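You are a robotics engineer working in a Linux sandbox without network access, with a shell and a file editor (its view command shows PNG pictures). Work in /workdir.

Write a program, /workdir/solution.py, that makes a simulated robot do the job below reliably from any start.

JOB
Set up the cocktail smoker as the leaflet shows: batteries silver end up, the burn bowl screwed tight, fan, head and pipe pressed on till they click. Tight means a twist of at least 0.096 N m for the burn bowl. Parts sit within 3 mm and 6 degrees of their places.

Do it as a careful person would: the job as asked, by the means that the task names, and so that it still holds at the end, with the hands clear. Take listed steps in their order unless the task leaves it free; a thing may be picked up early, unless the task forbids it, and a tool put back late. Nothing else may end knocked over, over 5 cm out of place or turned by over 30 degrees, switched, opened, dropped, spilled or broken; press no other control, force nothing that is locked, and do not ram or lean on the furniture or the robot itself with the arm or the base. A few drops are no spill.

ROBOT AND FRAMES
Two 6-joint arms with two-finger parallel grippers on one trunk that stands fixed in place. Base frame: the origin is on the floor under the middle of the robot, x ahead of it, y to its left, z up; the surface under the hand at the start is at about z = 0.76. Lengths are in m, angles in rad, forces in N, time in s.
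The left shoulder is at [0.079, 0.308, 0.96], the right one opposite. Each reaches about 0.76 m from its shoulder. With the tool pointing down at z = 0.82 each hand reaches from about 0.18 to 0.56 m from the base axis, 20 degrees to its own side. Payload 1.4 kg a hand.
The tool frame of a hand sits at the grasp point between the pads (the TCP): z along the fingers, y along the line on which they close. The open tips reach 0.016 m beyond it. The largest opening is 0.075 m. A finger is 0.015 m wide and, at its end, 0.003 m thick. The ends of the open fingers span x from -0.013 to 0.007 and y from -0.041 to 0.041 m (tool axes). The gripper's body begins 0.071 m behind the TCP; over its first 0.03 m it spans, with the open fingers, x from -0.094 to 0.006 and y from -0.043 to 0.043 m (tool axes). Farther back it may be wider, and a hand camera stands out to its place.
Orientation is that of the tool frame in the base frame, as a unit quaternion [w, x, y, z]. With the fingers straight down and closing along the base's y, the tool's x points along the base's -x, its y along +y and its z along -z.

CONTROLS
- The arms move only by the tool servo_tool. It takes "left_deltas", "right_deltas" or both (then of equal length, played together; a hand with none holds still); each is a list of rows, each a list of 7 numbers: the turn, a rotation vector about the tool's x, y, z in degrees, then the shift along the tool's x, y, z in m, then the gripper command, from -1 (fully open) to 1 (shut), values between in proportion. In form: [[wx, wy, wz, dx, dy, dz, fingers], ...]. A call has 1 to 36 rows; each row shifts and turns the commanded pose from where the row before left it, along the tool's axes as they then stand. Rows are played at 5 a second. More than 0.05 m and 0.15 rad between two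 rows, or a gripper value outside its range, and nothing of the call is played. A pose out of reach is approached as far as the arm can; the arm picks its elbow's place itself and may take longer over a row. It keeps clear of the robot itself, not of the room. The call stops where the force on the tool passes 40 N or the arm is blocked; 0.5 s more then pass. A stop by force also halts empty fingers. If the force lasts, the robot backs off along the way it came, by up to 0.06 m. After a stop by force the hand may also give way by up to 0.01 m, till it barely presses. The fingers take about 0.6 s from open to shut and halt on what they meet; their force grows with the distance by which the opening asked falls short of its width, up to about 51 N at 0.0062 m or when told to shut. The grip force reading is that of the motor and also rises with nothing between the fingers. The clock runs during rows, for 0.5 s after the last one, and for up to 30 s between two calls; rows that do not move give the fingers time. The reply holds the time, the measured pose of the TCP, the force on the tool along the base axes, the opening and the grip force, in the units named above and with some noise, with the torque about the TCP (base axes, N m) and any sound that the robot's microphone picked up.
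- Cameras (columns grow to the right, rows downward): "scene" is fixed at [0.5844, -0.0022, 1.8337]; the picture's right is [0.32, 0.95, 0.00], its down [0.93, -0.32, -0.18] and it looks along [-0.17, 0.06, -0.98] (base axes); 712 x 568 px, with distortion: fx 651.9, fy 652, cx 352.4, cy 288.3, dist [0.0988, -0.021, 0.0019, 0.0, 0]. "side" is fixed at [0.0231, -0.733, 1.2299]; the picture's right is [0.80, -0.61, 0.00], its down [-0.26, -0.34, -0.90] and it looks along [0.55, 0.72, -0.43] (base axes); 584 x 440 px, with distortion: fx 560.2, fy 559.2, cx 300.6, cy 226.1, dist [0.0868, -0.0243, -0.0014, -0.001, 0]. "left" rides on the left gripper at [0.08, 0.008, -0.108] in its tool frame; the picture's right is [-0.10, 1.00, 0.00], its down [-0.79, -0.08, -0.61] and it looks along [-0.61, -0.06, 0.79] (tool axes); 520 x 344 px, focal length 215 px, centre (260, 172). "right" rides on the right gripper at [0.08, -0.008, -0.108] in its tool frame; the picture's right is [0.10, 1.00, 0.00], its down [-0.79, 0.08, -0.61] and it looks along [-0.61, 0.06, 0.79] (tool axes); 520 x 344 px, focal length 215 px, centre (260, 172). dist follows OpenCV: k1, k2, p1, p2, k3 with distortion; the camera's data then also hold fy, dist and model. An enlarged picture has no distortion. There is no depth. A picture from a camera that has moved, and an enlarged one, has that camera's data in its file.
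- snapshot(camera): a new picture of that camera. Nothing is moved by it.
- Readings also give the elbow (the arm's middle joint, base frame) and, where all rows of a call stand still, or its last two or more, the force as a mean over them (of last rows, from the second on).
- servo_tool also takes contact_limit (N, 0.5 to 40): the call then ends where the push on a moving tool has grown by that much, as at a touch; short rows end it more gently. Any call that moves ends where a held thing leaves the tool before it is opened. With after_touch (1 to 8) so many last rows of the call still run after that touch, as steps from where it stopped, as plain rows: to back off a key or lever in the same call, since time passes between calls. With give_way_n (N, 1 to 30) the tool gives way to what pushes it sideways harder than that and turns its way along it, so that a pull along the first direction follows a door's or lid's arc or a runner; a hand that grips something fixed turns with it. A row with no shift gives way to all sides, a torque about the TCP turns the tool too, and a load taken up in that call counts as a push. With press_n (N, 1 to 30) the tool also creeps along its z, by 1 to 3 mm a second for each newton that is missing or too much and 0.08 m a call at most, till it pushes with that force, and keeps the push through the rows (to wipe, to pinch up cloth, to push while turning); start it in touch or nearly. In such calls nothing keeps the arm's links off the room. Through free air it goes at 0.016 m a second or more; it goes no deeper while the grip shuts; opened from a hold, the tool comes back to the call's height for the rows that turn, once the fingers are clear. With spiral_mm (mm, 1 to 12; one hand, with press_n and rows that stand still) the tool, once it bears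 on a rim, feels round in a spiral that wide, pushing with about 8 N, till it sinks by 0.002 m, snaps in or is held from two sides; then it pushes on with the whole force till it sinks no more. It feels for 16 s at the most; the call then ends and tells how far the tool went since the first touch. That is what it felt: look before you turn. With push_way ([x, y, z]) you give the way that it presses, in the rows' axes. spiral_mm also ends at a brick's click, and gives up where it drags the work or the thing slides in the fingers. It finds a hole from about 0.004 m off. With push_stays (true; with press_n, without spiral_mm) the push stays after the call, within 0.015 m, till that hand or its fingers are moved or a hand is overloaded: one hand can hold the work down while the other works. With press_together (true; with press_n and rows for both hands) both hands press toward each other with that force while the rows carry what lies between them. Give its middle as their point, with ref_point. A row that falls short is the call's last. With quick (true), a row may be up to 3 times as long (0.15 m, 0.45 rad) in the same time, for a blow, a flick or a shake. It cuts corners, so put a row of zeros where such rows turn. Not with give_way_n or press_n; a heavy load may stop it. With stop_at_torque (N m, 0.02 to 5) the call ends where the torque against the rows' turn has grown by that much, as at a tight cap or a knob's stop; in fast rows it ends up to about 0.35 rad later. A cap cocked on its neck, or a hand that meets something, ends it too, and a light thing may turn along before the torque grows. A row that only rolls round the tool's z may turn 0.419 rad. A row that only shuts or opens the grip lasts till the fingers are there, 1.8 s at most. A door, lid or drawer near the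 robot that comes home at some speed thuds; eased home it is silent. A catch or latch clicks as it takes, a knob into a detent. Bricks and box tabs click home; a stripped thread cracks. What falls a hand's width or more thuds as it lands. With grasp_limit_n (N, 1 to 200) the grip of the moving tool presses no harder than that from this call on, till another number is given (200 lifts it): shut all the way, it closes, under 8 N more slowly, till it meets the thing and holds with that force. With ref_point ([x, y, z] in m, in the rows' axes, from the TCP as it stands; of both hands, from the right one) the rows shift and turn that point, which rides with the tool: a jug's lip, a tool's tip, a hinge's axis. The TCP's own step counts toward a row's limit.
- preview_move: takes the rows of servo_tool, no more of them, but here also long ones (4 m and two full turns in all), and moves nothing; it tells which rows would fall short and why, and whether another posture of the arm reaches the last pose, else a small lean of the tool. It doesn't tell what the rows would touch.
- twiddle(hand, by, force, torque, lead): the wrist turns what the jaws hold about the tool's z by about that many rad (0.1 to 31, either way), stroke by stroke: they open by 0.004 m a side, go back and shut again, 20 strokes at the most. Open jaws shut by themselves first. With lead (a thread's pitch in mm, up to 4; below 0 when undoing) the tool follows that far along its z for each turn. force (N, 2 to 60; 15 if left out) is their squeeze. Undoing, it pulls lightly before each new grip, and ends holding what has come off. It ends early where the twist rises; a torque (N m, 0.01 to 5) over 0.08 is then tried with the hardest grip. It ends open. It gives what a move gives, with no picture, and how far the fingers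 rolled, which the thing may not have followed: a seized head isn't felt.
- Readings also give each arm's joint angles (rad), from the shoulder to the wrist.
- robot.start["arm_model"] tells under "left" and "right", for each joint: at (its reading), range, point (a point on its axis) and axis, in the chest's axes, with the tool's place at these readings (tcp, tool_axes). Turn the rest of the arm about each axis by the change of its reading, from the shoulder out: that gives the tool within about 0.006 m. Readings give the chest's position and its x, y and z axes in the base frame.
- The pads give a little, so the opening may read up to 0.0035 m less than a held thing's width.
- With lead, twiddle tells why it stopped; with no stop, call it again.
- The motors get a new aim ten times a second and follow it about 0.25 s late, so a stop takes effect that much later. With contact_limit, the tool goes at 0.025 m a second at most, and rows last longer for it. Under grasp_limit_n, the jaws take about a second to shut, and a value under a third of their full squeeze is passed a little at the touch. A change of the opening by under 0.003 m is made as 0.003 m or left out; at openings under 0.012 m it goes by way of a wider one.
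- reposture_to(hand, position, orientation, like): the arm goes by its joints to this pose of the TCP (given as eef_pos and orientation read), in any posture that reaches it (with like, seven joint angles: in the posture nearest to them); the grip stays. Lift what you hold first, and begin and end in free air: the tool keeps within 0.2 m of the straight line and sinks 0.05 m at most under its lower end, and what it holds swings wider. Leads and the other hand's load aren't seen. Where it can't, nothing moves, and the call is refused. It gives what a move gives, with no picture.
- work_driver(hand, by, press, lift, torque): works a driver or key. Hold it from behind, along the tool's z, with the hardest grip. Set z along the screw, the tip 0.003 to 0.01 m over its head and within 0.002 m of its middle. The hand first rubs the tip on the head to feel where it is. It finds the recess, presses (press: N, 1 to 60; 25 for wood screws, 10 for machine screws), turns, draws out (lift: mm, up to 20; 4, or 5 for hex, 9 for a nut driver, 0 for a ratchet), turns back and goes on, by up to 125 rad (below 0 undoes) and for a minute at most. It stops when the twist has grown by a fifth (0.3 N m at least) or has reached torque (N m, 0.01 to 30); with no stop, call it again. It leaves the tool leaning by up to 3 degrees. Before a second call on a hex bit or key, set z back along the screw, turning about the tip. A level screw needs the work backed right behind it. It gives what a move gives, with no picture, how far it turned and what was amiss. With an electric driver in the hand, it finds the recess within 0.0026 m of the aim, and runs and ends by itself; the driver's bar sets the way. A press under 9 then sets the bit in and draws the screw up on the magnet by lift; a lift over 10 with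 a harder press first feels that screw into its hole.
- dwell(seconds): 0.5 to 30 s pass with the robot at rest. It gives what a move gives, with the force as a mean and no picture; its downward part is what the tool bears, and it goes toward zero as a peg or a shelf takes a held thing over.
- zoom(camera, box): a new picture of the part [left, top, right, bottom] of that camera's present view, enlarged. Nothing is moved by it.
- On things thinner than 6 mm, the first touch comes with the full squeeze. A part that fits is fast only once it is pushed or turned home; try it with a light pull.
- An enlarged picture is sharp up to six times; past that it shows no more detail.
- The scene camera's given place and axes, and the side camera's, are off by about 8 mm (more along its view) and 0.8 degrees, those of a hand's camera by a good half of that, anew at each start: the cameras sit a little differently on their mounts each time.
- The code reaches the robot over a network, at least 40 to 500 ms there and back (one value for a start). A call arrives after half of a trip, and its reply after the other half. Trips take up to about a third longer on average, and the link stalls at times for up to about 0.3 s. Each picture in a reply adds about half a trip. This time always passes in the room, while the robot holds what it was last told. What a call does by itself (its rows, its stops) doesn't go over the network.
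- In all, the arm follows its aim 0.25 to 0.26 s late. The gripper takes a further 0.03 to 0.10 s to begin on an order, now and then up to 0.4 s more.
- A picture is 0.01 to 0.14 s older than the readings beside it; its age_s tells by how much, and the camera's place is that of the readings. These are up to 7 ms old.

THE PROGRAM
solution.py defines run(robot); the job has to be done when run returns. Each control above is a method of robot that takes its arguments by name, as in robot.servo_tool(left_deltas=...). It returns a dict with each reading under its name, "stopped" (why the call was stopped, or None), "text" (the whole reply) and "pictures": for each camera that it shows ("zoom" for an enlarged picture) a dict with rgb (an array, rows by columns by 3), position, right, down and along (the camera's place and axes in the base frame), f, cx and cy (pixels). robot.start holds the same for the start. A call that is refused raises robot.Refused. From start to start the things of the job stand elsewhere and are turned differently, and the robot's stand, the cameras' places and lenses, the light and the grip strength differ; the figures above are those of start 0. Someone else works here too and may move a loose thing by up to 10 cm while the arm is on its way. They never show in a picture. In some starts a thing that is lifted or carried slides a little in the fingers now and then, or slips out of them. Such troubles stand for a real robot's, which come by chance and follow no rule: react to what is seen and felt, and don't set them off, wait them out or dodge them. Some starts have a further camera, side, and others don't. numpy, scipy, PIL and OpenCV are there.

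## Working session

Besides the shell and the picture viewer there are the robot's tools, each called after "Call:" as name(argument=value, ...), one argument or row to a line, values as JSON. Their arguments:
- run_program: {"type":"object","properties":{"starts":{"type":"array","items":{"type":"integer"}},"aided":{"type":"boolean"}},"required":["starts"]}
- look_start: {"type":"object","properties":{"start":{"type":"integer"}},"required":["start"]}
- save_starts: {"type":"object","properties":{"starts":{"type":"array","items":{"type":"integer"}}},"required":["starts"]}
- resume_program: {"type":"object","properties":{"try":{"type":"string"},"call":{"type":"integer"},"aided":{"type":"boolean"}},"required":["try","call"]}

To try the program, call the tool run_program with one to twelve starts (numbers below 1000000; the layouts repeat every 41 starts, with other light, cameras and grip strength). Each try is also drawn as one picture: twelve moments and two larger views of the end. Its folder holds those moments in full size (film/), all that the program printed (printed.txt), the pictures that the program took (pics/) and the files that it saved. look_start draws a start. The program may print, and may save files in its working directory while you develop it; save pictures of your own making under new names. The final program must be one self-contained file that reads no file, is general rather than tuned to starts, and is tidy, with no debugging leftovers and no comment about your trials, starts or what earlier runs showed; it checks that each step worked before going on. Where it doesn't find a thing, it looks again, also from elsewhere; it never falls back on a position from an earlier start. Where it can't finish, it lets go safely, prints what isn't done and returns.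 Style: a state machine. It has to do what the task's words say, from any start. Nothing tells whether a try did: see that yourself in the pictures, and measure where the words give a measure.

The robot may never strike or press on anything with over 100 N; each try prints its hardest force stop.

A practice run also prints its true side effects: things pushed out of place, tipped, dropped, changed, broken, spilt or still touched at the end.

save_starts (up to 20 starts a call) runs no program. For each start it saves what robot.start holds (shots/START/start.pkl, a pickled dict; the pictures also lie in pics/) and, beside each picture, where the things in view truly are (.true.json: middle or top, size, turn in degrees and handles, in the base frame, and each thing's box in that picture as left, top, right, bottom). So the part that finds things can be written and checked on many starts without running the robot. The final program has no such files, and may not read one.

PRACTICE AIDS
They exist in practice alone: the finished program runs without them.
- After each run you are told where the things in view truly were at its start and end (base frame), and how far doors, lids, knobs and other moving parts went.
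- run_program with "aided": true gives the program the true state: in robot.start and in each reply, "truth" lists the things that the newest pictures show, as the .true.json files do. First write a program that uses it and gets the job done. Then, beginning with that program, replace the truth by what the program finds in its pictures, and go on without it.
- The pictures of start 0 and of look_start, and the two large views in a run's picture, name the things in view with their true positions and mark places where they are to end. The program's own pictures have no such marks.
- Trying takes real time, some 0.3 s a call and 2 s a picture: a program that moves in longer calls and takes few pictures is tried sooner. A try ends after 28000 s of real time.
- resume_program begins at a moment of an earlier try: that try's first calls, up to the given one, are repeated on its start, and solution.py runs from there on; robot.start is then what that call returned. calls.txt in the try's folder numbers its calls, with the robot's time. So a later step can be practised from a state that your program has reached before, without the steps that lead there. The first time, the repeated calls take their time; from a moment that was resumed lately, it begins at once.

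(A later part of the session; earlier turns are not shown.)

Call:
run_program(
  starts=[13,17,41,42,43],
)

```text
start 13: the program ran to its end; ended at 995 s after 671 calls; force stops 0; side effects: none; picture: runs/037_start13/film.png
truly, at the start (base frame, m): battery middle [0.506, -0.144, 0.799], turned -81.0 degrees; battery middle [0.515, -0.195, 0.799], turned -81.0 degrees; oak pellet middle [0.523, -0.246, 0.789], turned -81.0 degrees; rocks glass middle [0.384, 0.263, 0.792], turned -126.0 degrees; ice ball middle [0.424, 0.427, 0.783], turned -93.0 degrees; smoke dome middle [0.597, 0.393, 0.825], turned -63.0 degrees; fan wheel middle [0.4, -0.117, 0.767], turned -56.0 degrees; smoker head middle [0.428, -0.226, 0.782], turned -97.0 degrees; burn bowl middle [0.412, -0.31, 0.773], turned -98.0 degrees; smoke pipe middle [0.646, -0.247, 0.815], turned 88.0 degrees; parts holder middle [0.515, -0.195, 0.774], turned -81.0 degrees; smoker board middle [0.524, 0.068, 0.806], turned -89.0 degrees; parts holder middle [0.646, -0.247, 0.791], turned -92.0 degrees; leaflet middle [0.7, 0.069, 0.905], turned -89.0 degrees
truly, at the end (base frame, m): battery middle [0.535, 0.004, 0.829], turned -49.0 degrees; battery middle [0.515, 0.004, 0.829], turned -68.0 degrees; oak pellet middle [0.526, -0.033, 0.891], turned -49.0 degrees; rocks glass middle [0.523, 0.13, 0.812], turned -148.0 degrees; ice ball middle [0.523, 0.128, 0.81], turned -125.0 degrees; smoke dome middle [0.523, 0.129, 0.845], turned -85.0 degrees; fan wheel middle [0.525, -0.027, 0.849], turned -71.0 degrees; smoker head middle [0.525, -0.015, 0.857], turned -89.0 degrees; burn bowl middle [0.526, -0.033, 0.877], turned 119.0 degrees; smoke pipe middle [0.524, 0.069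, 0.905], turned -89.0 degrees; saucer middle [0.217, -0.785, 0.93], turned -179.0 degrees; ice mould middle [0.424, 0.427, 0.765], turned -93.0 degrees
The smoker is set up.

start 17: the program ran to its end; ended at 1113 s after 711 calls; force stops 0; side effects: none; picture: runs/037_start17/film.png
truly, at the start (base frame, m): battery middle [0.53, -0.182, 0.799], turned -68.0 degrees; battery middle [0.549, -0.231, 0.799], turned -68.0 degrees; oak pellet middle [0.569, -0.279, 0.789], turned -68.0 degrees; rocks glass middle [0.474, 0.214, 0.792], turned -92.0 degrees; ice ball middle [0.423, 0.319, 0.783], turned -89.0 degrees; smoke dome middle [0.608, 0.31, 0.825], turned -86.0 degrees; fan wheel middle [0.374, -0.101, 0.767], turned -122.0 degrees; smoker head middle [0.423, -0.252, 0.782], turned -89.0 degrees; burn bowl middle [0.389, -0.378, 0.773], turned -82.0 degrees; smoke pipe middle [0.655, -0.318, 0.815], turned 90.0 degrees; parts holder middle [0.549, -0.231, 0.774], turned -68.0 degrees; smoker board middle [0.548, 0.024, 0.806], turned -91.0 degrees; ice mould middle [0.423, 0.319, 0.765], turned -89.0 degrees; parts holder middle [0.655, -0.319, 0.791], turned -90.0 degrees
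truly, at the end (base frame, m): battery middle [0.558, -0.04, 0.829], turned -54.0 degrees; battery middle [0.538, -0.039, 0.829], turned -71.0 degrees; oak pellet middle [0.548, -0.076, 0.891], turned -40.0 degrees; rocks glass middle [0.551, 0.086, 0.812], turned -118.0 degrees; ice ball middle [0.55, 0.086, 0.81], turned -119.0 degrees; smoke dome middle [0.55, 0.086, 0.845], turned -107.0 degrees; fan wheel middle [0.547, -0.07, 0.849], turned -145.0 degrees; smoker head middle [0.547, -0.058, 0.857], turned -91.0 degrees; burn bowl middle [0.548, -0.076, 0.877], turned 143.0 degrees; smoke pipe middle [0.549, 0.025, 0.905], turned -90.0 degrees; saucer middle [0.212, -0.818, 0.93], turned 179.0 degrees; ice mould middle [0.423, 0.32, 0.765], turned -90.0 degrees
The smoker is set up.

start 41: the program ran to its end; ended at 1309 s after 696 calls; force stops 0; side effects: none; picture: runs/037_start41/film.png
truly, at the start (base frame, m): battery middle [0.517, -0.176, 0.799], turned -90.0 degrees; battery middle [0.516, -0.228, 0.799], turned -90.0 degrees; oak pellet middle [0.516, -0.28, 0.789], turned -90.0 degrees; rocks glass middle [0.466, 0.255, 0.792], turned -93.0 degrees; ice ball middle [0.486, 0.369, 0.783], turned -103.0 degrees; smoke dome middle [0.651, 0.307, 0.825], turned -105.0 degrees; fan wheel middle [0.439, -0.176, 0.767], turned -88.0 degrees; smoker head middle [0.402, -0.26, 0.782], turned -96.0 degrees; burn bowl middle [0.377, -0.368, 0.773], turned -105.0 degrees; smoke pipe middle [0.623, -0.338, 0.815], turned 72.0 degrees; saucer middle [0.171, -0.816, 0.93], turned 176.0 degrees; smoker board middle [0.546, 0.009, 0.806], turned -94.0 degrees; hibiscus bottle middle [0.491, -0.717, 0.793], turned -1.0 degrees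; top left island unit drawer middle [-0.063, -0.727, 0.783], slid to 0.0 (shut 0.0, open 0.475); parts holder middle [0.516, -0.228, 0.774], turned -90.0 degrees; ice mould middle [0.486, 0.369, 0.765], turned -103.0 degrees
truly, at the end (base frame, m): battery middle [0.552, -0.055, 0.829], turned -76.0 degrees; battery middle [0.532, -0.054, 0.829], turned -75.0 degrees; oak pellet middle [0.539, -0.092, 0.89], turned -61.0 degrees; rocks glass middle [0.551, 0.07, 0.812], turned -117.0 degrees; ice ball middle [0.552, 0.068, 0.81], turned -135.0 degrees; smoke dome middle [0.55, 0.07, 0.845], turned -127.0 degrees; fan wheel middle [0.539, -0.086, 0.849], turned -77.0 degrees; smoker head middle [0.54, -0.074, 0.857], turned -94.0 degrees; burn bowl middle [0.539, -0.092, 0.876], turned 113.0 degrees; smoke pipe middle [0.545, 0.01, 0.905], turned -93.0 degrees; saucer middle [0.171, -0.816, 0.93], turned 176.0 degrees; ice mould middle [0.486, 0.369, 0.765], turned -103.0 degrees
truly, parts that move: top left island unit drawer slides from 0 (shut) to 475 (open) mm: 0 at the start, 0 to 0 on the way, 0 at the end
The smoker is set up.

start 42: the program ran to its end; ended at 1112 s after 723 calls; force stops 0; side effects: none; picture: runs/037_start42/film.png
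truly, at the start (base frame, m): battery middle [0.566, -0.234, 0.799], turned -99.0 degrees; battery middle [0.557, -0.285, 0.799], turned -99.0 degrees; oak pellet middle [0.549, -0.337, 0.789], turned -99.0 degrees; rocks glass middle [0.423, 0.205, 0.792], turned -119.0 degrees; ice ball middle [0.543, 0.201, 0.783], turned -132.0 degrees; smoke dome middle [0.673, 0.304, 0.825], turned -70.0 degrees; fan wheel middle [0.471, -0.196, 0.767], turned -129.0 degrees; smoker head middle [0.421, -0.303, 0.782], turned -122.0 degrees; burn bowl middle [0.548, -0.4, 0.773], turned -108.0 degrees; smoke pipe middle [0.72, -0.333, 0.815], turned 81.0 degrees; smoker board middle [0.556, 0.01, 0.806], turned -93.0 degrees; shot glass middle [0.006, -0.819, 0.95], turned 177.0 degrees; ice mould middle [0.543, 0.201, 0.765], turned -132.0 degrees; top left island unit drawer middle [-0.044, -0.734, 0.783], slid to 0.0 (shut 0.0, open 0.475); hibiscus bottle middle [0.51, -0.717, 0.793], turned 0.0 degrees
truly, at the end (base frame, m): battery middle [0.562, -0.054, 0.829], turned -78.0 degrees; battery middle [0.542, -0.053, 0.829], turned -74.0 degrees; oak pellet middle [0.551, -0.09, 0.89], turned -64.0 degrees; rocks glass middle [0.559, 0.072, 0.812], turned -124.0 degrees; ice ball middle [0.56, 0.071, 0.81], turned -146.0 degrees; smoke dome middle [0.558, 0.071, 0.845], turned -95.0 degrees; fan wheel middle [0.55, -0.085, 0.849], turned -108.0 degrees; smoker head middle [0.551, -0.073, 0.857], turned -93.0 degrees; burn bowl middle [0.551, -0.091, 0.876], turned 107.0 degrees; smoke pipe middle [0.555, 0.011, 0.905], turned -92.0 degrees; saucer middle [0.191, -0.82, 0.93], turned 177.0 degrees
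truly, parts that move: top left island unit drawer slides from 0 (shut) to 475 (open) mm: 0 at the start, 0 to 0 on the way, 0 at the end
The smoker is set up.

start 43: the program ran to its end; ended at 945 s after 571 calls; force stops 0; side effects: none; picture: runs/037_start43/film.png
truly, at the start (base frame, m): battery middle [0.518, -0.104, 0.799], turned -74.0 degrees; battery middle [0.532, -0.154, 0.799], turned -74.0 degrees; oak pellet middle [0.546, -0.204, 0.789], turned -74.0 degrees; rocks glass middle [0.337, 0.311, 0.792], turned -90.0 degrees; ice ball middle [0.464, 0.449, 0.783], turned -121.0 degrees; smoke dome middle [0.519, 0.323, 0.825], turned -80.0 degrees; fan wheel middle [0.385, -0.079, 0.767], turned -57.0 degrees; smoker head middle [0.421, -0.212, 0.782], turned -61.0 degrees; burn bowl middle [0.484, -0.287, 0.773], turned -99.0 degrees; smoke pipe middle [0.637, -0.21, 0.815], turned 88.0 degrees; smoker board middle [0.519, 0.107, 0.806], turned -85.0 degrees; top left island unit drawer middle [0.031, -0.714, 0.783], slid to 0.0 (shut 0.0, open 0.475); hibiscus bottle middle [0.577, -0.619, 0.793], turned 8.0 degrees; parts holder middle [0.532, -0.154, 0.774], turned -74.0 degrees
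truly, at the end (base frame, m): battery middle [0.535, 0.044, 0.829], turned -42.0 degrees; battery middle [0.515, 0.042, 0.829], turned -54.0 degrees; oak pellet middle [0.544, -0.201, 0.789], turned -73.0 degrees; rocks glass middle [0.337, 0.311, 0.792], turned -90.0 degrees; ice ball middle [0.464, 0.449, 0.783], turned -121.0 degrees; smoke dome middle [0.519, 0.323, 0.825], turned -80.0 degrees; fan wheel middle [0.528, 0.012, 0.849], turned -67.0 degrees; smoker head middle [0.527, 0.024, 0.857], turned -84.0 degrees; burn bowl middle [0.529, 0.005, 0.877], turned 107.0 degrees; smoke pipe middle [0.637, -0.21, 0.815], turned 88.0 degrees; saucer middle [0.276, -0.767, 0.93], turned -175.0 degrees; shot glass middle [0.093, -0.792, 0.95], turned -175.0 degrees; ice mould middle [0.464, 0.449, 0.765], turned -121.0 degrees; top left island unit drawer middle [0.031, -0.714, 0.783], slid to 0.0 (shut 0.0, open 0.475)
truly, parts that move: top left island unit drawer slides from 0 (shut) to 475 (open) mm: 0 at the start, 0 to 0 on the way, 0 at the end
Not done: bowl, pellet, glass, ice, dome, pipe
```

```bash
cd /workdir; python tools/sum.py 037_start13 037_start17 037_start41 037_start42 037_start43 | cut -c1-900
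```

```text
# 037_start13
  'first battery' t0 FIND@0 calibrate FIND@64 a@83 (right 4.7 (7 30) (38 30))  0.84 0.88 g c align x2 0.82/2(-0.4 0.3 39.3) i p r check 0.76/2(0.7 -0.2 -0.2)
  'second battery' t180 a@129 (right 5.2 (7 30) (18 30))  0.88 0.87 g c align x3 0.82/2(-0.4 -0.4 38.3) i p r check 0.77/2(1.1 -0.3 -0.6)
  'fan' t251 a@186 (right 3.9 (34 25) (18 25))  0.90 0.85 g c align x3 0.72/2(0.1 -0.4 15.6) i p !['heard: snap'] r check 0.82/2(-0.1 -0.2 -1.2)
  'head' t326 a@241 (right 4.5 (21 30) (28 30))  0.87 0.87 0.82 g c align x3 0.71/2(0.4 -0.5 13.9) i p !['heard: snap'] r check 0.71/2(0.4 0.1 -0.2)
  'bowl' t402 a@298 (right 2.8 (-10 25) (28 25))  0.91 0.81 g c align x3 0.66/2(0.4 -0.3 15.7) i thread 0.80/2(0.1 0.3 3.3) sssssssss T T T r check 0.76/2(0.4 0.0 -0.4)
  'pellet' t616 a@400 (right 4.2 (7 30) (28 30))  0.92 0.92 g c align x3 0.83/2(0.2 0.7 22.2) i p r check 0.85/2(0.2 0.1 0.0)
  'glass' t681 a@452 (left 2.2 (0 20) (-22 20))  0.86 0.86 g c align x4 0.64/2(0.5 0.3 14.4) i r check 0.64/2(-0.2 -0.7 -0.5)
  'ice' t756 a@510 (left 2.6 (10 20) (-22 20))  0.89 0.90 g c align x2 0.78/2(-0.1 -0.2 6.7) i r check 0.77/2(1.2 -0.7 -39.2)
  'dome' t804 a@549 (left 3.3 (0 35) (-22 35))  0.88 0.82 g c align x3 0.65/2(0.3 0.2 15.1) i r check 0.66/2(0.3 -0.6 -0.9)
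  'pipe' t860 a@596 (right 14.2 (24 33) (-1 40)) (relay ([19.   -3.21 79.33]) (16 67)) 0.86 0.82 0.84 g hand_over 0.79 0.71 c align x2 0.66/2(-0.5 -0.5 25.5) i 0.70/2(1.1 -0.3 14.5) p !['heard: snap'] r check 0.78/2(-0.3 -0.0 0.2)
   t983 FINISH@669 B:
# 037_start17
  'first battery' t0 FIND@0 calibrate FIND@64 a@83 (right 4.7 (22 30) (39 30))  0.88 0.86 g c align x3 0.81/2(0.6 -0.3 40.8) i p r check 0.82/2(0.6 0.2 -0.4)
  'second battery' t196 a@138 (right 5.2 (22 30) (18 30))  0.86 0.83 g c align x3 0.84/2(-0.4 0.1 40.2) i p r check 0.80/2(0.5 0.3 -0.4)
  'fan' t277 a@194 (right 3.8 (42 25) (18 25))  0.88 0.79 g c align x2 0.66/2(0.2 0.3 17.2) i p !['heard: snap'] r check 0.78/2(-0.1 -0.1 -1.3)
  'head' t349 a@240 (right 4.5 (22 30) (18 30))  0.89 0.89 0.90 g c align x4 0.68/2(-0.3 -0.5 13.9) i 0.64/2(0.0 0.4 4.7) align x2 0.68/2(-0.3 0.3 13.1) i p !['heard: snap'] r check 0.74/2(0.2 -0.1 -0.7)
  'bowl' t470 a@329 (right 2.9 (-10 30) (29 30))  0.35 LOST@331 FIND@331 a@352 (right 2.9 (-10 30) (29 30))  0.89 0.87 g c align x3 0.73/2(0.3 -0.4 17.5) i thread 0.73/2(0.3 0.7 3.0) sssssssss T T T r check 0.78/2(-0.3 0.2 -0.5)
  'pellet' t715 a@455 (right 4.2 (2 30) (28 30))  0.92 0.94 g c align x3 0.85/2(0.3 0.2 21.7) i p r check 0.90/2(-1.4 0.4 -0.2)
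  'glass' t792 a@508 (left 2.7 (0 25) (-21 25))  0.90 0.90 g c align x2 0.72/2(0.4 0.3 13.2) i r check 0.68/2(0.3 -0.5 -0.4)
  'ice' t852 a@549 (left 3.1 (10 25) (-21 25))  0.90 0.94 g c align x2 0.88/2(-0.1 -0.1 5.3) i r check 0.79/2(0.1 -0.1 -38.9)
  'dome' t905 a@588 (left 3.3 (-0 35) (-21 35))  0.84 0.81 g c align unsettled x3 0.74/2(0.3 0.3 15.1) i r check 0.71/2(-0.4 -0.7 -0.7)
  'pipe' t969 a@636 (right 11.7 (-23 42) (-1 60)) (relay ([19.   -4.33 78.  ]) (-60 60)) 0.83 0.82 0.83 g hand_over 0.84 0.82 c align MOVED[-0.6 0.8 1.2|1.7 -4.5 -4.0] x2 0.74/2(0.1 0.3 24.2) i 0.75/2(-0.8 0.5 13.2) p !['heard: snap'] r check 0.73/2(-0.2 1.3 -1.0)
   t1098 FINISH@709 B:
# 037_start41
  'first battery' t0 FIND@0 calibrate FIND@64 a@103 (right 4.8 (22 30) (38 30))  0.78 0.81 g c align x3 0.79/2(-0.4 -0.4 40.2) i p r check 0.76/2(0.2 0.1 -0.4)
  'second battery' t277 a@157 (right 5.2 (2 30) (18 30))  0.84 0.82 g c align x3 0.83/2(0.5 -0.4 39.1) i p r check 0.73/2(0.2 0.2 -0.3)
  'fan' t360 a@208 (right 3.9 (7 25) (18 25))  0.84 0.78 g c align x2 0.68/2(-0.1 -0.2 16.3) i p !['heard: snap'] r check 0.82/2(-0.1 -0.3 -1.1)
  'head' t445 a@256 (right 4.5 (17 30) (18 30))  0.86 0.86 0.90 g c align x2 0.71/2(0.5 -0.2 11.7) i 0.66/2(0.2 0.3 4.0) p !['heard: snap'] r check 0.72/2(0.3 -0.3 -0.9)
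  'bowl' t531 a@310 (right 2.9 (-10 30) (28 30))  0.86 0.82 g c align x5 0.70/2(-0.3 -0.1 15.3) i thread 0.71/2(0.4 0.8 2.9) ssssssss T T T r check 0.73/2(0.2 0.1 -0.2)
  'pellet' t792 a@423 (right 4.2 (2 30) (28 30))  0.88 0.90 g c align x3 0.85/2(-0.4 -0.2 21.0) i p r check 0.82/2(-0.3 0.4 -0.0)
  'glass' t877 a@474 (left 2.7 (0 25) (-22 25))  0.91 0.92 g c align x3 0.63/2(0.4 0.3 13.8) i r check 0.68/2(-0.3 -0.2 -0.3)
  'ice' t969 a@526 (left 3.1 (10 25) (-22 25))  0.92 0.94 g c align unsettled x3 0.80/2(1.4 0.5 8.4) i r check 0.69/2(1.8 1.3 -39.0)
  'dome' t1047 a@574 (left 3.8 (-0 40) (-21 40))  0.86 0.86 g c align x3 0.71/2(0.0 0.6 14.0) i r check 0.75/2(-0.4 -0.8 -0.3)
  'pipe' t1128 a@622 (right 18.3 (7 42) (-1 50)) (relay ([19.   -3.83 78.71]) (-114 71)) 0.79 0.85 0.84 g hand_over 0.81 0.80 c align x3 0.65/2(-0.2 0.5 24.4) i p !['heard: snap'] r check 0.75/2(-0.5 -0.7 -0.5)
   t1291 FINISH@694 B:
# 037_start42
  'first battery' t0 FIND@0 calibrate FIND@64 a@93 (right 4.7 (10 30) (36 30))  0.83 0.83 g c align x5 0.81/2(-0.2 -0.2 39.6) i p r check 0.70/2(0.2 -0.2 -0.3)
  'second battery' t247 a@169 (right 4.9 (-10 25) (15 25))  0.83 0.81 g c align x3 0.86/2(0.6 0.1 40.3) i p r check 0.75/2(0.2 -0.1 -0.3)
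  'fan' t320 a@223 (right 3.9 (-6 25) (16 25))  0.90 0.81 g c align x3 0.68/2(0.1 -0.1 16.4) i p !['heard: snap'] r check 0.81/2(-0.1 -0.2 -1.1)
  'head' t389 a@275 (right 4.5 (-3 30) (25 30))  0.80 0.80 0.83 g c align x2 0.67/2(-0.1 0.6 12.6) i p r check 0.65/2(0.3 -0.5 2.8) POKE@324 !['heard: snap'] check 0.73/2(0.3 -0.4 -1.3)
  'bowl' t490 a@347 (right 2.4 (-10 25) (25 25))  0.87 0.85 g c align x3 0.77/2(-0.2 0.8 16.7) i thread 0.68/2(1.6 3.5 1.7) sssssssss T T T r check 0.55/2(0.3 0.1 0.1)
  'pellet' t712 a@454 (right 4.2 (-10 30) (26 30))  0.88 0.88 g c align MOVED[1.9 0.2 -0.1|0.3 2.9 5.3] x3 0.78/2(0.1 -0.1 19.8) i p r check 0.84/2(-0.9 0.1 0.6)
  'glass' t784 a@507 (left 3.2 (-20 30) (-24 30))  0.90 0.88 g c align x3 0.67/2(0.5 0.1 12.3) i r check 0.71/2(-0.4 -0.5 -0.3)
  'ice' t860 a@560 (left 3.5 (-10 30) (-24 30))  0.93 0.93 g c align x2 0.88/2(-0.0 0.1 8.3) i r check 0.69/2(0.3 0.8 -38.9)
  'dome' t908 a@599 (left 4.2 (-0 45) (-24 45))  0.81 0.83 g c align x3 0.68/2(0.2 -0.3 12.5) i r check 0.73/2(1.5 -2.2 0.2)
  'pipe' t977 a@649 (right 14.0 (-10 50) (-3 50)) (relay ([19.   -3.83 78.71]) (-22 56)) 0.74 0.81 0.84 g hand_over 0.68 0.68 c align x2 0.74/2(-0.7 -0.3 25.1) i 0.76/2(-0.6 0.0 13.8) p !['heard: snap'] r check 0.78/2(-0.3 1.2 -0.3)
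   t1099 FINISH@721 B:
# 037_start43
  'first battery' t0 FIND@0 calibrate FIND@64 a@93 (right 5.3 (16 35) (45 35))  0.80 0.84 g c align x2 0.82/2(0.0 -0.4 39.7) i p r check 0.76/2(0.1 0.0 -0.3)
  'second battery' t197 a@138 (right 5.5 (16 35) (35 35))  0.80 0.82 g c align x3 0.79/2(0.3 0.2 39.7) i p r check 0.71/2(0.3 0.2 -0.4)
  'fan' t272 a@192 (right 4.3 (35 30) (25 30))  0.89 0.83 g c align x3 0.73/2(0.5 -0.0 15.5) i p !['heard: snap'] r check 0.85/2(-0.1 -0.3 -1.2)
  'head' t341 a@243 (right 5.5 (60 35) (34 35))  0.86 0.87 0.83 g c align x3 0.70/2(-0.2 0.5 14.1) i p r check 0.70/2(0.3 -0.0 2.1) POKE@299 !['heard: snap'] check 0.73/2(0.3 -0.1 -1.4)
  'bowl' t446 a@319 (right 3.3 (10 35) (35 35))  0.87 0.88 g c align x3 0.64/2(-0.1 0.1 16.4) i thread 0.68/2(0.4 0.1 3.4) sss RECENTRE@377 sss !stopped in row 1 (right hand): the held thing left the tool; RECENTRE@395 ssssss !stopped in row 3 (right hand): the held thing left the tool; T T !stopped in row 1 (right hand): the held thing left the tool; RECENTRE@433 s T RECENTRE@447 s T !stopped in row 3 (right hand): the held thing left the tool; RECENTRE@461 s T RECENTRE@475 s T !stopped in row 1 (right hand): the held thing left the tool; RECENTRE@489 s T RECENTRE@503 s !stopped in row 5 (right hand): the held thing left the tool; T RECENTRE@515 s !stopped in row 5 (right hand): the held thing left the tool; T RECENTRE@527 s !stopped in row 5 (right hand): the held thing left the tool; T RECENTRE@539 s T !stopped in row 1 (right hand): the held thing left the tool; RECENTRE@553 s T !sto
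```

```bash
cd /workdir && awk '$1>=325 && $1<=452' runs/037_start43/trace.txt | cut -c1-250; sed -n '/== thread/,$p' runs/037_start43/log.txt | grep -v "^    play" | head -120 | cut -c1-260
```

```text
325 grasp right 11 part  lag [-7. 13.  0. -3. -9. -5.] way [-1  1  1 -1 -1 -1] sag [-3. -7. -2. -2. -2. -2.] F [0.3, 1.3, 0.4] M [-0.01, -0.01, -0.03] w 44.8
326 grasp right 5 part  lag [ 1.  8. -8. -2. -3.  0.] way [ 1  1 -1 -1 -1  1] sag [-2. -5. -3. -1. -2. -2.] F [-2.0, -1.1, 0.2] M [-0.05, 0.0, 0.01] w 44.8
327 grasp right 3 part  lag [-2.  9. -9.  0. -4.  0.] way [ 1  1 -1 -1 -1  1] sag [-2. -5. -3. -1. -2. -2.] F [-1.6, 0.3, 3.4] M [-0.02, 0.07, -0.01] w 25.5
328 grasp right 8 part [0.0 0.2 85.6 deg | 290.9 -67.0 -76.4 mm] lag [ -1. -18. -10.  -1.  -6.  -1.] way [ 1 -1 -1  1 -1  1] sag [-2. -5. -3. -1. -2. -2.] F [-0.6, -0.3, -1.5] M [0.01, -0.01, 0.02] w 25.5
329 carry right 20 part [-0.5 0.6 110.1 deg | 1.2 -1.3 29.5 mm] lag [ 5.  5. -4. -9. 10.  5.] way [ 1  1 -1  1  1  1] sag [-2. -5. -3. -1. -2. -2.] F [-3.6, -2.6, -1.9] M [-0.01, -0.02, 0.03] w 25.5
338 align right 5 part [-1.2 0.5 110.1 deg | 3.1 -3.1 10.8 mm] lag [ -5.   5.  -3. -14.  -6.   8.] way [-1  1  1 -1 -1  1] sag [-2. -5. -3. -1. -2. -2.] F [-1.6, -1.4, -0.9] M [-0.02, -0.01, 0.0] w 25.5
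339 align right 11 part [-0.7 0.5 110.0 deg | 1.7 -1.9 11.9 mm] lag [ -5.   4.   3. -12.  -5.   3.] way [-1  1  1 -1 -1  1] sag [-2. -5. -3. -1. -2. -2.] F [-6.4, -3.4, -2.3] M [0.03, -0.04, 0.05] w 25.5
340 align right 11 part [-0.9 0.6 110.2 deg | 1.1 -2.6 10.4 mm] lag [ -5.  -2.  -0. -16.  -2.   5.] way [-1  1  1 -1 -1  1] sag [-1. -9. -4. -6. -0. -2.] F [-1.4, 0.0, -0.8] M [-0.03, 0.0, -0.04] w 25.5
341 align right 11 part [0.3 -0.1 109.8 deg | 0.0 1.1 16.2 mm] lag [-5.  0. -3. -8. -5.  1.] way [-1  1  1 -1 -1  1] sag [ -0. -15.  -6. -11.   3.   0.] F [-0.9, -0.9, -1.2] M [-0.02, -0.02, 0.01] w 25.5
342 align right 11 part [0.6 -0.4 109.7 deg | -0.6 1.5 19.8 mm] lag [-6.  6. -2. -8. -8.  0.] way [-1  1  1 -1 -1  1] sag [ -0. -15.  -7.  -9.   2.  -1.] F [-0.6, 0.0, -0.7] M [-0.01, -0.03, 0.01] w 25.5
343 align right 11 part [0.1 -0.1 110.2 deg | 0.5 -0.4 17.2 mm] lag [ -5.   8.  -5. -10.  -4.   6.] way [-1  1  1 -1 -1  1] sag [ -1. -11.  -8.  -6.  -0.  -3.] F [-1.2, -0.9, -0.7] M [-0.01, 0.0, 0.02] w 25.5
349 align right 11 part [0.3 -0.4 111.0 deg | -0.6 1.4 18.6 mm] lag [ -6.   6.   5. -12.  -7.   7.] way [-1  1  1 -1 -1  1] sag [-1. -9. -9. -6.  0. -2.] F [-1.0, 0.1, -0.3] M [-0.02, -0.01, 0.0] w 25.5
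350 align right 11 part [0.3 -0.1 110.7 deg | 0.2 0.9 14.5 mm] lag [-5.  7. -9.  2. -6.  3.] way [-1  1  1 -1 -1  1] sag [-1. -9. -6. -7. -0.  0.] F [-2.1, -0.8, -0.3] M [-0.04, -0.03, 0.02] w 25.5
351 align right 11 part [0.1 -0.1 110.8 deg | -0.1 0.3 16.5 mm] lag [-6.  7. -2. -6. -7.  3.] way [-1  1  1 -1 -1  1] sag [-0. -8. -9. -4. -0. -0.] F [0.2, 0.3, 0.0] M [0.0, 0.04, 0.01] w 25.5
357 insert right 10 part [0.1 -0.5 110.9 deg | 0.1 0.4 3.5 mm] lag [-5. 23.  6.  9. -6.  6.] way [-1  1  1 -1 -1  1] sag [-1. -8. -9. -3. -1. -1.] F [-0.9, -0.6, 3.4] M [-0.1, -0.13, 0.03] w 25.5
358 thread right 19 part [-0.3 -0.4 59.6 deg | 1.2 0.3 4.1 mm] lag [ 5. 17. -6. 11. -9. 12.] way [ 1  1 -1  1  1  1] sag [-1. -8. -9. -3. -1. -1.] F [-2.9, -2.5, -0.7] M [-0.09, -0.04, 0.06] w 25.5
367 screw right 3 part  lag [ -0. -13.  13.  -8.  -1.   0.] way [0 0 0 0 0 0] sag [-1. -8. -9. -3. -1. -1.] F [0.2, 0.2, 0.7] M [0.0, -0.03, 0.04] w 37.2
368 screw right 16 part  lag [ -4.  17. -18.  10.   1.  -8.] way [-1  1 -1  1 -1 -1] sag [-1. -8. -9. -3. -1. -1.] F [-4.4, -1.3, -0.8] M [-0.03, -0.04, -0.05] w 37.2
369 screw right 3 part  lag [ -5.   6.   3. -21.  16.  -3.] way [-1  1 -1  1 -1 -1] sag [-1. -8. -9. -3. -1. -1.] F [-5.8, -0.5, 0.1] M [-0.01, -0.08, -0.03] w 26.2
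370 screw right 18 part  lag [  7.  11.  -8.   4. -11.  11.] way [ 1  1 -1  1  1  1] sag [-1. -8. -9. -3. -1. -1.] F [-3.0, -5.2, 0.6] M [0.08, -0.06, 0.07] w 26.2
371 screw right 3 part  lag [ 10.  10.  -3.   0. -12.  11.] way [ 1  1 -1  1  1  1] sag [-1. -8. -9. -3. -1. -1.] F [0.0, -1.8, -0.7] M [-0.01, 0.0, 0.0] w 37.2
372 screw right 16 part  lag [ -5.  22. -27.  18.  -7.  -7.] way [-1  1 -1  1 -1 -1] sag [-1. -8. -9. -3. -1. -1.] F [-3.9, -1.9, -0.1] M [0.02, -0.02, -0.02] w 37.2
373 screw right 3 part  lag [ -6.  10.  -8. -12.   9.  -5.] way [-1  1 -1  1 -1 -1] sag [-1. -8. -9. -3. -1. -1.] F [-4.5, -1.3, 0.9] M [-0.03, -0.13, -0.05] w 25.8
374 screw right 18 part  lag [  8.  11. -12.   8.  -9.  13.] way [ 1  1 -1  1  1  1] sag [-1. -8. -9. -3. -1. -1.] F [-0.8, -0.4, 0.4] M [-0.02, 0.0, 0.09] w 25.5
375 screw right 3 part  lag [ 2.  4.  5. -6. -9.  8.] way [ 1  1 -1  1  1  1] sag [-1. -8. -9. -3. -1. -1.] F [-2.5, -3.1, 0.2] M [-0.03, -0.02, 0.03] w 36.5
376 screw right 16 part  lag [ -7.  10.  -5.   7.  -2. -11.] way [-1  1 -1  1 -1 -1] sag [-1. -8. -9. -3. -1. -1.] F [-5.3, -2.2, -0.8] M [-0.03, -0.01, -0.04] w 36.5
377 screw right 3 part  lag [ -8.  -3.  21.  -9.  29. -10.] way [-1  1 -1  1 -1 -1] sag [-1. -8. -9. -3. -1. -1.] F [1.4, 2.2, 2.0] M [-0.05, 0.06, -0.04] w 21.3
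378 recentre right 3 part  lag [ -9.   2.  10.   1.  35. -12.] way [-1  1 -1  1 -1 -1] sag [-1. -8. -9. -3. -1. -1.] F [0.0, -0.2, 0.2] M [0.02, 0.0, -0.03] w 45.2
379 recentre right 6 part  lag [ -4.  14. -12.   9.  -3.  -5.] way [-1  1 -1  1 -1 -1] sag [-1. -8. -9. -3. -1. -1.] F [-6.8, -2.4, -0.8] M [0.0, -0.05, -0.01] w 45.2
380 recentre right 15 part  lag [  3.  -8. -10.   7.   8.   7.] way [ 1 -1  1 -1  1  1] sag [-1. -8. -9. -3. -1. -1.] F [3.1, 1.7, -0.6] M [-0.01, 0.01, 0.03] w 45.2
384 recentre right 8 part  lag [-2. 13.  1. -4.  9.  6.] way [-1  1  1 -1  1  1] sag [-1. -8. -9. -3. -1. -1.] F [1.0, 0.7, 0.4] M [-0.01, 0.05, -0.03] w 45.2
385 screw right 3 part  lag [-3. 12.  1. -2.  4.  6.] way [-1  1  1 -1  1  1] sag [-1. -8. -9. -3. -1. -1.] F [0.6, 1.2, 0.9] M [0.01, 0.04, 0.01] w 37.2
386 screw right 9 part  lag [-4.  9. -3. -0. -5. -6.] way [-1  1 -1  1 -1 -1] sag [-1. -8. -9. -3. -1. -1.] F [-4.5, -3.2, -1.5] M [-0.03, -0.05, -0.06] w 37.2
387 screw right 3 part  lag [ -5.  12. -11.  -6.  11.  -7.] way [-1  1 -1  1 -1 -1] sag [-1. -8. -9. -3. -1. -1.] F [0.4, -0.2, 2.8] M [-0.02, 0.02, -0.03] w 26.2
388 screw right 18 part  lag [ 9.  6. -0.  0. -5. 13.] way [ 1  1 -1  1  1  1] sag [-1. -8. -9. -3. -1. -1.] F [0.3, -2.6, -0.8] M [0.0, -0.01, 0.06] w 26.2
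389 screw right 3 part  lag [ 3.  9. -5.  4. -4. 12.] way [ 1  1 -1  1  1  1] sag [-1. -8. -9. -3. -1. -1.] F [-2.7, -1.9, -0.8] M [0.01, -0.03, 0.01] w 37.2
390 screw right 16 part  lag [-4.  8. -1. -1. -5. -5.] way [-1  1 -1  1 -1 -1] sag [-1. -8. -9. -3. -1. -1.] F [-4.0, -1.8, -0.3] M [-0.03, -0.01, 0.01] w 37.2
391 screw right 3 part  lag [ -5.   5.   4. -16.  12.  -5.] way [-1  1 -1  1 -1 -1] sag [-1. -8. -9. -3. -1. -1.] F [1.6, 1.8, 0.6] M [-0.05, 0.04, -0.06] w 25.5
392 screw right 18 part  lag [  8.  15. -20.  17. -10.  14.] way [ 1  1 -1  1  1  1] sag [-1. -8. -9. -3. -1. -1.] F [-1.5, -3.5, 0.0] M [0.0, -0.03, 0.04] w 25.5
393 screw right 3 part  lag [ 6. 11. -7.  4. -4.  8.] way [ 1  1 -1  1  1  1] sag [-1. -8. -9. -3. -1. -1.] F [-2.9, -2.9, -1.1] M [-0.01, -0.02, 0.02] w 36.5
394 screw right 16 part  lag [ -6.   5.   9.  -5.  -6. -10.] way [-1  1 -1  1 -1 -1] sag [-1. -8. -9. -3. -1. -1.] F [-4.1, -2.0, -1.1] M [-0.01, -0.02, -0.02] w 36.5
395 screw right 3 part  lag [-11.  -0.  19.  18.  43.  -9.] way [0 0 0 0 0 0] sag [-1. -8. -9. -3. -1. -1.] F [1.2, 0.8, 0.4] M [0.04, 0.01, 0.04] w 0.0
396 recentre right 3 part  lag [ -1.  -1.  -1. -10.  -2.   0.] way [0 0 0 0 0 0] sag [-1. -8. -9. -3. -1. -1.] F [-2.8, -1.4, -0.8] M [0.04, 0.0, -0.01] w 44.5
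397 recentre right 6 part  lag [-0. 10. -9.  2. -1. -0.] way [ 0  1 -1  1  0  0] sag [-1. -8. -9. -3. -1. -1.] F [-4.0, -1.1, -1.3] M [0.06, 0.02, 0.0] w 44.5
398 recentre right 16 part  lag [  2. -23.  18. -20.  -3.   9.] way [ 1 -1  1 -1  1  1] sag [-1. -8. -9. -3. -1. -1.] F [2.1, 1.0, 0.8] M [-0.03, 0.02, 0.03] w 44.5
402 recentre right 7 part  lag [ -3.  12.   4. -12. -16.   4.] way [-1  1  1 -1 -1  1] sag [-1. -8. -9. -3. -1. -1.] F [-1.1, -0.3, 1.3] M [-0.02, 0.02, -0.02] w 44.5
403 screw right 3 part  lag [ -3.  12.   4. -12. -16.   6.] way [-1  1  1 -1 -1  1] sag [-1. -8. -9. -3. -1. -1.] F [-0.5, -0.5, 1.4] M [-0.01, 0.02, -0.03] w 36.5
404 screw right 9 part  lag [ -4.   9.  -2.  -9. -10.  -4.] way [-1  1 -1  1 -1 -1] sag [-1. -8. -9. -3. -1. -1.] F [2.5, 2.3, 0.9] M [-0.05, 0.03, -0.06] w 36.5
405 screw right 3 part  lag [ -5.   0.  11. -34.   4.   0.] way [-1  1 -1  1 -1 -1] sag [-1. -8. -9. -3. -1. -1.] F [-2.4, -0.8, -0.1] M [-0.01, -0.09, -0.04] w 25.8
406 screw right 18 part  lag [  5.  13. -19.   6.  -6.  12.] way [ 1  1 -1  1  1  1] sag [-1. -8. -9. -3. -1. -1.] F [-2.6, -3.6, -0.7] M [-0.01, 0.05, 0.04] w 25.5
407 screw right 3 part  lag [  5.  12. -18.   5.  -4.   7.] way [ 1  1 -1  1  1  1] sag [-1. -8. -9. -3. -1. -1.] F [-2.4, -2.4, -0.9] M [0.01, -0.01, 0.01] w 36.5
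408 screw right 16 part  lag [ -5.  10.  -4.  -8. -10.  -3.] way [-1  1 -1  1 -1 -1] sag [-1. -8. -9. -3. -1. -1.] F [-2.6, 0.1, 0.0] M [-0.02, -0.05, -0.01] w 36.5
409 screw right 3 part  lag [ -5.   7.  -1. -23.   4.  -5.] way [-1  1 -1  1 -1 -1] sag [-1. -8. -9. -3. -1. -1.] F [-3.1, -0.7, 0.1] M [0.0, 0.04, 0.03] w 26.6
410 screw right 18 part  lag [  6.   2.   7. -15.  -5.   7.] way [ 1  1 -1  1  1  1] sag [-1. -8. -9. -3. -1. -1.] F [-0.2, -1.9, -0.3] M [-0.02, 0.01, 0.03] w 26.6
411 screw right 3 part  lag [  5.   2.   8. -15.  -5.   9.] way [ 1  1 -1  1  1  1] sag [-1. -8. -9. -3. -1. -1.] F [1.6, 0.2, 1.2] M [-0.02, 0.03, 0.0] w 36.5
412 screw right 16 part  lag [ -5.  22. -29.  12. -15.  -8.] way [-1  1 -1  1 -1 -1] sag [-1. -8. -9. -3. -1. -1.] F [-4.6, -1.5, -1.5] M [-0.02, -0.05, -0.07] w 36.5
413 screw right 3 part  lag [ -4.   9.  -5. -21.   6.  -7.] way [-1  1 -1  1 -1 -1] sag [-1. -8. -9. -3. -1. -1.] F [-2.7, -1.0, 0.1] M [-0.06, -0.05, -0.04] w 25.5
414 screw right 18 part  lag [ 6.  9. -7. -5. -2. 16.] way [ 1  1 -1  1  1  1] sag [-1. -8. -9. -3. -1. -1.] F [-3.5, -3.9, 0.0] M [0.02, 0.0, 0.06] w 25.5
415 screw right 3 part  lag [ 8.  9. -5. -6. -2. 16.] way [ 1  1 -1  1  1  1] sag [-1. -8. -9. -3. -1. -1.] F [0.1, 0.0, -0.3] M [0.0, -0.01, -0.03] w 36.5
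416 screw right 16 part  lag [ -5.  12.  -8.  -6. -13.  -6.] way [-1  1 -1  1 -1 -1] sag [-1. -8. -9. -3. -1. -1.] F [-3.4, -1.3, -0.3] M [0.01, -0.03, -0.02] w 36.5
417 screw right 3 part  lag [ -6.  11. -11. -17.   1.  -6.] way [-1  1 -1  1 -1 -1] sag [-1. -8. -9. -3. -1. -1.] F [-2.7, -0.4, 0.7] M [-0.01, 0.05, 0.04] w 26.6
418 screw right 18 part  lag [  5.  19. -32.  18.  -7.  17.] way [ 1  1 -1  1  1  1] sag [-1. -8. -9. -3. -1. -1.] F [-2.7, -2.7, -0.4] M [-0.06, 0.0, 0.01] w 26.6
419 screw right 3 part  lag [ 5.  5. -3. -6. -6. 12.] way [ 1  1 -1  1  1  1] sag [-1. -8. -9. -3. -1. -1.] F [-2.5, -3.6, -0.7] M [-0.03, 0.02, 0.06] w 36.5
420 screw right 16 part  lag [ -3.  17. -20.   5. -10.  -7.] way [-1  1 -1  1 -1 -1] sag [-1. -8. -9. -3. -1. -1.] F [-4.3, -2.4, 0.1] M [0.03, -0.02, -0.01] w 36.5
421 screw right 3 part  lag [ -4.  16. -18. -13.   5.  -2.] way [-1  1 -1  1 -1 -1] sag [-1. -8. -9. -3. -1. -1.] F [-4.2, -0.4, 0.6] M [-0.02, 0.01, -0.02] w 25.5
422 screw right 18 part  lag [  6.  12. -10.  -2.  -1.  15.] way [ 1  1 -1  1  1  1] sag [-1. -8. -9. -3. -1. -1.] F [-2.4, -3.2, -0.4] M [0.03, 0.03, 0.09] w 25.5
423 screw right 3 part  lag [ 7. 12. -9. -3. -1. 17.] way [ 1  1 -1  1  1  1] sag [-1. -8. -9. -3. -1. -1.] F [1.4, 0.8, 0.8] M [0.0, -0.01, 0.02] w 36.5
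424 screw right 16 part  lag [-5.  6.  2. -6. -6. -6.] way [-1  1 -1  1 -1 -1] sag [-1. -8. -9. -3. -1. -1.] F [-2.9, -1.5, 0.0] M [0.0, -0.05, -0.02] w 36.5
425 screw right 3 part  lag [ -6.   2.   7. -20.  11.  -5.] way [-1  1 -1  1 -1 -1] sag [-1. -8. -9. -3. -1. -1.] F [-2.5, 1.7, 0.1] M [0.02, 0.0, -0.02] w 25.8
426 screw right 18 part  lag [ 153.   85. -146.  217.  814. 1351.] way [0 0 0 0 0 0] sag [-1. -8. -9. -3. -1. -1.] F [-0.2, -0.4, -1.1] M [0.0, -0.02, -0.01] w 0.0
427 tighten right 3 part  lag [  0.  -2.   6. -15.   1.   3.] way [0 0 0 0 0 0] sag [-1. -8. -9. -3. -1. -1.] F [-1.7, -0.6, -0.2] M [0.02, -0.01, -0.01] w 36.9
428 tighten right 5 part  lag [  7. -14.   4. -10.   7.   7.] way [ 1 -1  1 -1  1  1] sag [-1. -8. -9. -3. -1. -1.] F [2.5, 1.1, -0.7] M [0.02, -0.02, 0.07] w 36.9
429 tighten right 3 part  lag [  2. -14.   6. -17.  12.   3.] way [ 1 -1  1 -1  1  1] sag [-1. -8. -9. -3. -1. -1.] F [1.9, 1.5, 0.6] M [0.0, 0.06, 0.03] w 25.5
430 tighten right 10 part  lag [ 18. -13. -15.   9.  86. 131.] way [0 0 0 0 0 0] sag [-1. -8. -9. -3. -1. -1.] F [-0.7, -0.6, 0.0] M [0.03, 0.02, -0.06] w 25.5
431 tighten right 3 part  lag [ 0.  0. -0.  0.  0.  0.] way [0 0 0 0 0 0] sag [-1. -8. -9. -3. -1. -1.] F [0.0, -0.5, -1.1] M [0.03, 0.0, 0.0] w 37.2
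432 tighten right 6 part  lag [ -4.  14. -12.   8.  -8.  -7.] way [-1  1 -1  1 -1 -1] sag [-1. -8. -9. -3. -1. -1.] F [-3.7, -1.2, -0.3] M [0.02, -0.01, -0.02] w 37.2
433 tighten right 3 part  lag [-5. 14. -0. 29. 21. -6.] way [0 0 0 0 0 0] sag [-1. -8. -9. -3. -1. -1.] F [0.3, 0.1, -0.3] M [0.02, 0.01, 0.01] w 0.0
434 recentre right 3 part  lag [ 0. -2.  2. -7. -1.  3.] way [0 0 0 0 0 0] sag [-1. -8. -9. -3. -1. -1.] F [-1.1, -0.6, -0.1] M [0.04, -0.02, 0.0] w 44.5
435 recentre right 6 part  lag [ -0. -17.  -4.  -5.  -1.   0.] way [ 0 -1 -1  1  0  0] sag [-1. -8. -9. -3. -1. -1.] F [-1.8, 0.4, -1.8] M [0.0, 0.01, -0.01] w 44.5
436 recentre right 9 part  lag [  4. -19.  13. -12.   1.   8.] way [ 1 -1  1 -1  1  1] sag [-1. -8. -9. -3. -1. -1.] F [3.6, 0.7, -0.3] M [0.02, 0.01, 0.03] w 44.5
440 recentre right 8 part  lag [-3. 12.  5. -9. -8.  6.] way [-1  1  1 -1 -1  1] sag [-1. -8. -9. -3. -1. -1.] F [1.6, 0.3, 0.0] M [-0.01, 0.03, 0.03] w 44.5
441 screw right 3 part  lag [ -3.  10.   8. -12. -10.   1.] way [-1  1  1 -1 -1  1] sag [-1. -8. -9. -3. -1. -1.] F [-0.4, 0.3, 0.6] M [0.0, 0.02, -0.01] w 36.5
442 screw right 9 part  lag [-4. 13. -6. -4. -8. -7.] way [-1  1 -1  1 -1 -1] sag [-1. -8. -9. -3. -1. -1.] F [-6.8, -2.8, -2.1] M [0.0, -0.03, -0.08] w 36.5
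443 screw right 3 part  lag [ -5.  12. -11. -12.   9.  -7.] way [-1  1 -1  1 -1 -1] sag [-1. -8. -9. -3. -1. -1.] F [-0.5, 0.5, 0.3] M [0.02, 0.02, -0.01] w 25.8
444 screw right 18 part  lag [ 162.   45.  -82.  111.  856. 1454.] way [0 0 0 0 0 0] sag [-1. -8. -9. -3. -1. -1.] F [-4.9, -2.6, -2.9] M [0.06, 0.04, -0.02] w 25.5
445 tighten right 3 part  lag [-1. -3.  7. -6. -3. -0.] way [0 0 0 0 0 0] sag [-1. -8. -9. -3. -1. -1.] F [0.2, 0.1, 0.4] M [0.02, 0.01, 0.02] w 36.5
446 tighten right 6 part  lag [  4. -13.   2.  -6.  11.   8.] way [ 1 -1  1 -1  1  1] sag [-1. -8. -9. -3. -1. -1.] F [0.6, -0.3, -0.8] M [0.0, 0.02, 0.07] w 36.5
447 tighten right 3 part  lag [ -1. -10.  10.  16.  17.   1.] way [ 1 -1  1 -1  1  1] sag [-1. -8. -9. -3. -1. -1.] F [0.1, -0.1, -0.5] M [0.08, 0.0, 0.02] w 0.0
448 recentre right 3 part  lag [ 0. -9.  3.  5. 19.  1.] way [ 1 -1  1 -1  1  1] sag [-1. -8. -9. -3. -1. -1.] F [1.5, 0.1, -1.1] M [0.04, -0.03, 0.0] w 45.2
449 recentre right 6 part  lag [  2. -15.   3.  -2.   7.   4.] way [ 1 -1 -1  1  1  1] sag [-1. -8. -9. -3. -1. -1.] F [0.5, 0.1, -1.1] M [0.03, -0.05, 0.01] w 45.2
450 recentre right 9 part  lag [  5. -19.  22. -19.  16.   7.] way [ 1 -1  1 -1  1  1] sag [-1. -8. -9. -3. -1. -1.] F [3.0, 2.8, 0.2] M [-0.02, 0.03, 0.04] w 45.2
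== thread ['bowl'] t 509.6 real 726 call 357
  locate bowl 0.68 168 moved [1.3 0.1 0.0 deg | -0.5 0.7 -0.8 mm] goal [0.9 0.3 59.6 deg | 0.4 0.1 3.4 mm] 2
== screw ['bowl'] t 514.2 real 744 call 366
  grip (36.9,) 37.2 0.0
  grip (0, 18) 26.2 14.9
== screw ['bowl'] t 531.4 real 765 call 370
  grip (36.9,) 37.2 0.0
  grip (0, 18) 25.8 15.0
== screw ['bowl'] t 548.0 real 790 call 374
  grip (36.9,) 36.5 0.0
  grip (0, 18) 21.3 14.3
== recentre ['bowl'] t 555.5 real 799 call 377
  grip (44.9,) 45.2 0.0
  set board [516.47 111.37 761.19] -85.3
== screw ['bowl'] t 566.3 real 809 call 384
  grip (36.9,) 37.2 0.0
  grip (0, 18) 26.2 15.1
== screw ['bowl'] t 580.1 real 828 call 388
  grip (36.9,) 37.2 0.1
  grip (0, 18) 25.5 14.8
== screw ['bowl'] t 594.6 real 850 call 392
  grip (36.9,) 36.5 0.1
   !! right stopped in row 1 (right hand): the held thing left the tool; the commanded pose is now the measured one ['stopped in row 1 (right hand): the held thing left the tool; the commanded pose is now the measured one']
  grip (0, 18) 0.0 38.7
== recentre ['bowl'] t 603.5 real 860 call 395
  grip (44.9,) 44.5 0.0
  set board [517.48 111.53 761.09] -85.4
== screw ['bowl'] t 613.9 real 868 call 402
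  grip (36.9,) 36.5 0.1
  grip (0, 18) 25.8 15.0
== screw ['bowl'] t 627.9 real 891 call 406
  grip (36.9,) 36.5 0.0
  grip (0, 18) 26.6 15.5
== screw ['bowl'] t 641.6 real 912 call 410
  grip (36.9,) 36.5 0.0
  grip (0, 18) 25.5 15.2
== screw ['bowl'] t 656.8 real 937 call 414
  grip (36.9,) 36.5 0.0
  grip (0, 18) 26.6 14.6
== screw ['bowl'] t 671.4 real 960 call 418
  grip (36.9,) 36.5 0.0
  grip (0, 18) 25.5 14.8
== screw ['bowl'] t 686.4 real 985 call 422
  grip (36.9,) 36.5 0.0
  grip (0, 18) 25.8 15.0
   !! right stopped in row 3 (right hand): the held thing left the tool; the commanded pose is now the measured one ['stopped in row 3 (right hand): the held thing left the tool; the commanded pose is now the measured one']
== tighten ['bowl'] t 696.8 real 999 call 426
  grip (36.9,) 36.9 0.0
  grip (0, 26) 25.5 24.8
   !! right stopped in row 7 (right hand): the torque grew by the amount asked; the commanded pose is now the measured one ['stopped in row 7 (right hand): the torque grew by the amount asked; the commanded pose is now the measured one']
== tighten ['bowl'] t 706.4 real 1013 call 430
  grip (36.9,) 37.2 0.1
   !! right stopped in row 1 (right hand): the held thing left the tool; the commanded pose is now the measured one ['stopped in row 1 (right hand): the held thing left the tool; the commanded pose is now the measured one']
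  grip (0, 26) 0.0 26.4
== recentre ['bowl'] t 712.1 real 1019 call 433
  grip (44.9,) 44.5 0.0
  set board [517.03 110.8  760.84] -85.2
== screw ['bowl'] t 721.5 real 1027 call 440
  grip (36.9,) 36.5 0.0
  grip (0, 18) 25.8 14.4
   !! right stopped in row 4 (right hand): the torque grew by the amount asked; the commanded pose is now the measured one ['stopped in row 4 (right hand): the torque grew by the amount asked; the commanded pose is now the measured one']
== tighten ['bowl'] t 729.0 real 1036 call 444
  grip (36.9,) 36.5 0.1
  grip (0, 26) 0.0 30.0
== recentre ['bowl'] t 735.3 real 1044 call 447
  grip (44.9,) 45.2 0.0
  set board [516.45 111.34 761.14] -85.1
== screw ['bowl'] t 744.5 real 1052 call 454
  grip (36.9,) 37.2 0.0
  grip (0, 18) 25.5 14.7
   !! right stopped in row 3 (right hand): the torque grew by the amount asked; the commanded pose is now the measured one ['stopped in row 3 (right hand): the torque grew by the amount asked; the commanded pose is now the measured one']
== tighten ['bowl'] t 752.0 real 1060 call 458
  grip (36.9,) 36.5 0.1
   !! right stopped in row 3 (right hand): the held thing left the tool; the commanded pose is now the measured one ['stopped in row 3 (right hand): the held thing left the tool; the commanded pose is now the measured one']
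  grip (0, 26) 0.0 6.8
== recentre ['bowl'] t 757.5 real 1067 call 461
  grip (44.9,) 44.5 0.0
  set board [517.01 110.8  760.97] -85.4
== screw ['bowl'] t 766.9 real 1074 call 468
  grip (36.9,) 36.5 0.0
  grip (0, 18) 25.5 15.1
   !! right stopped in row 3 (right hand): the torque grew by the amount asked; the commanded pose is now the measured one ['stopped in row 3 (right hand): the torque grew by the amount asked; the commanded pose is now the measured one']
== tighten ['bowl'] t 774.3 real 1083 call 472
  grip (36.9,) 36.5 0.0
  grip (0, 26) 0.0 38.1
== recentre ['bowl'] t 781.0 real 1091 call 475
  grip (44.9,) 45.2 0.1
  set board [517.63 110.87 761.45] -85.3
== screw ['bowl'] t 790.4 real 1099 call 482
  grip (36.9,) 37.2 0.1
  grip (0, 18) 25.5 14.5
   !! right stopped in row 3 (right hand): the torque grew by the amount asked; the commanded pose is now the measured one ['stopped in row 3 (right hand): the torque grew by the amount asked; the commanded pose is now the measured one']
== tighten ['bowl'] t 797.9 real 1108 call 486
  grip (36.9,) 36.5 0.1
   !! right stopped in row 1 (right hand): the held thing left the tool; the commanded pose is now the measured one ['stopped in row 1 (right hand): the held thing left the tool; the commanded pose is now the measured one']
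  grip (0, 26) 0.0 35.8
== recentre ['bowl'] t 804.6 real 1117 call 489
  grip (44.9,) 44.5 0.1
  set board [517.12 110.73 761.13] -85.1
== screw ['bowl'] t 814.0 real 1124 call 496
  grip (36.9,) 36.5 0.2
  grip (0, 18) 25.5 15.1
   !! right stopped in row 3 (right hand): the torque grew by the amount asked; the commanded pose is now the measured one ['stopped in row 3 (right hand): the torque grew by the amount asked; the commanded pose is now the measured one']
== tighten ['bowl'] t 821.5 real 1133 call 500
  grip (36.9,) 36.5 0.1
  grip (0, 26) 0.0 38.6
== recentre ['bowl'] t 826.9 real 1139 call 503
  grip (44.9,) 45.2 0.1
  set board [517.57 110.95 760.87] -85.1
== screw ['bowl'] t 836.3 real 1147 call 510
  grip (36.9,) 37.2 0.1
  grip (0, 18) 25.5 14.7
   !! right stopped in row 5 (right hand): the held thing left the tool; the commanded pose is now the measured one ['stopped in row 5 (right hand): the held thing left the tool; the commanded pose is now the measured one']
== tighten ['bowl'] t 845.2 real 1159 call 514
  grip (36.9,) 36.9 0.0
== recentre ['bowl'] t 846.7 real 1160 call 515
  grip (44.9,) 44.8 0.0
  set board [517.4  110.47 760.49] -85.2
== screw ['bowl'] t 855.9 real 1167 call 522
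  grip (36.9,) 36.9 0.0
```

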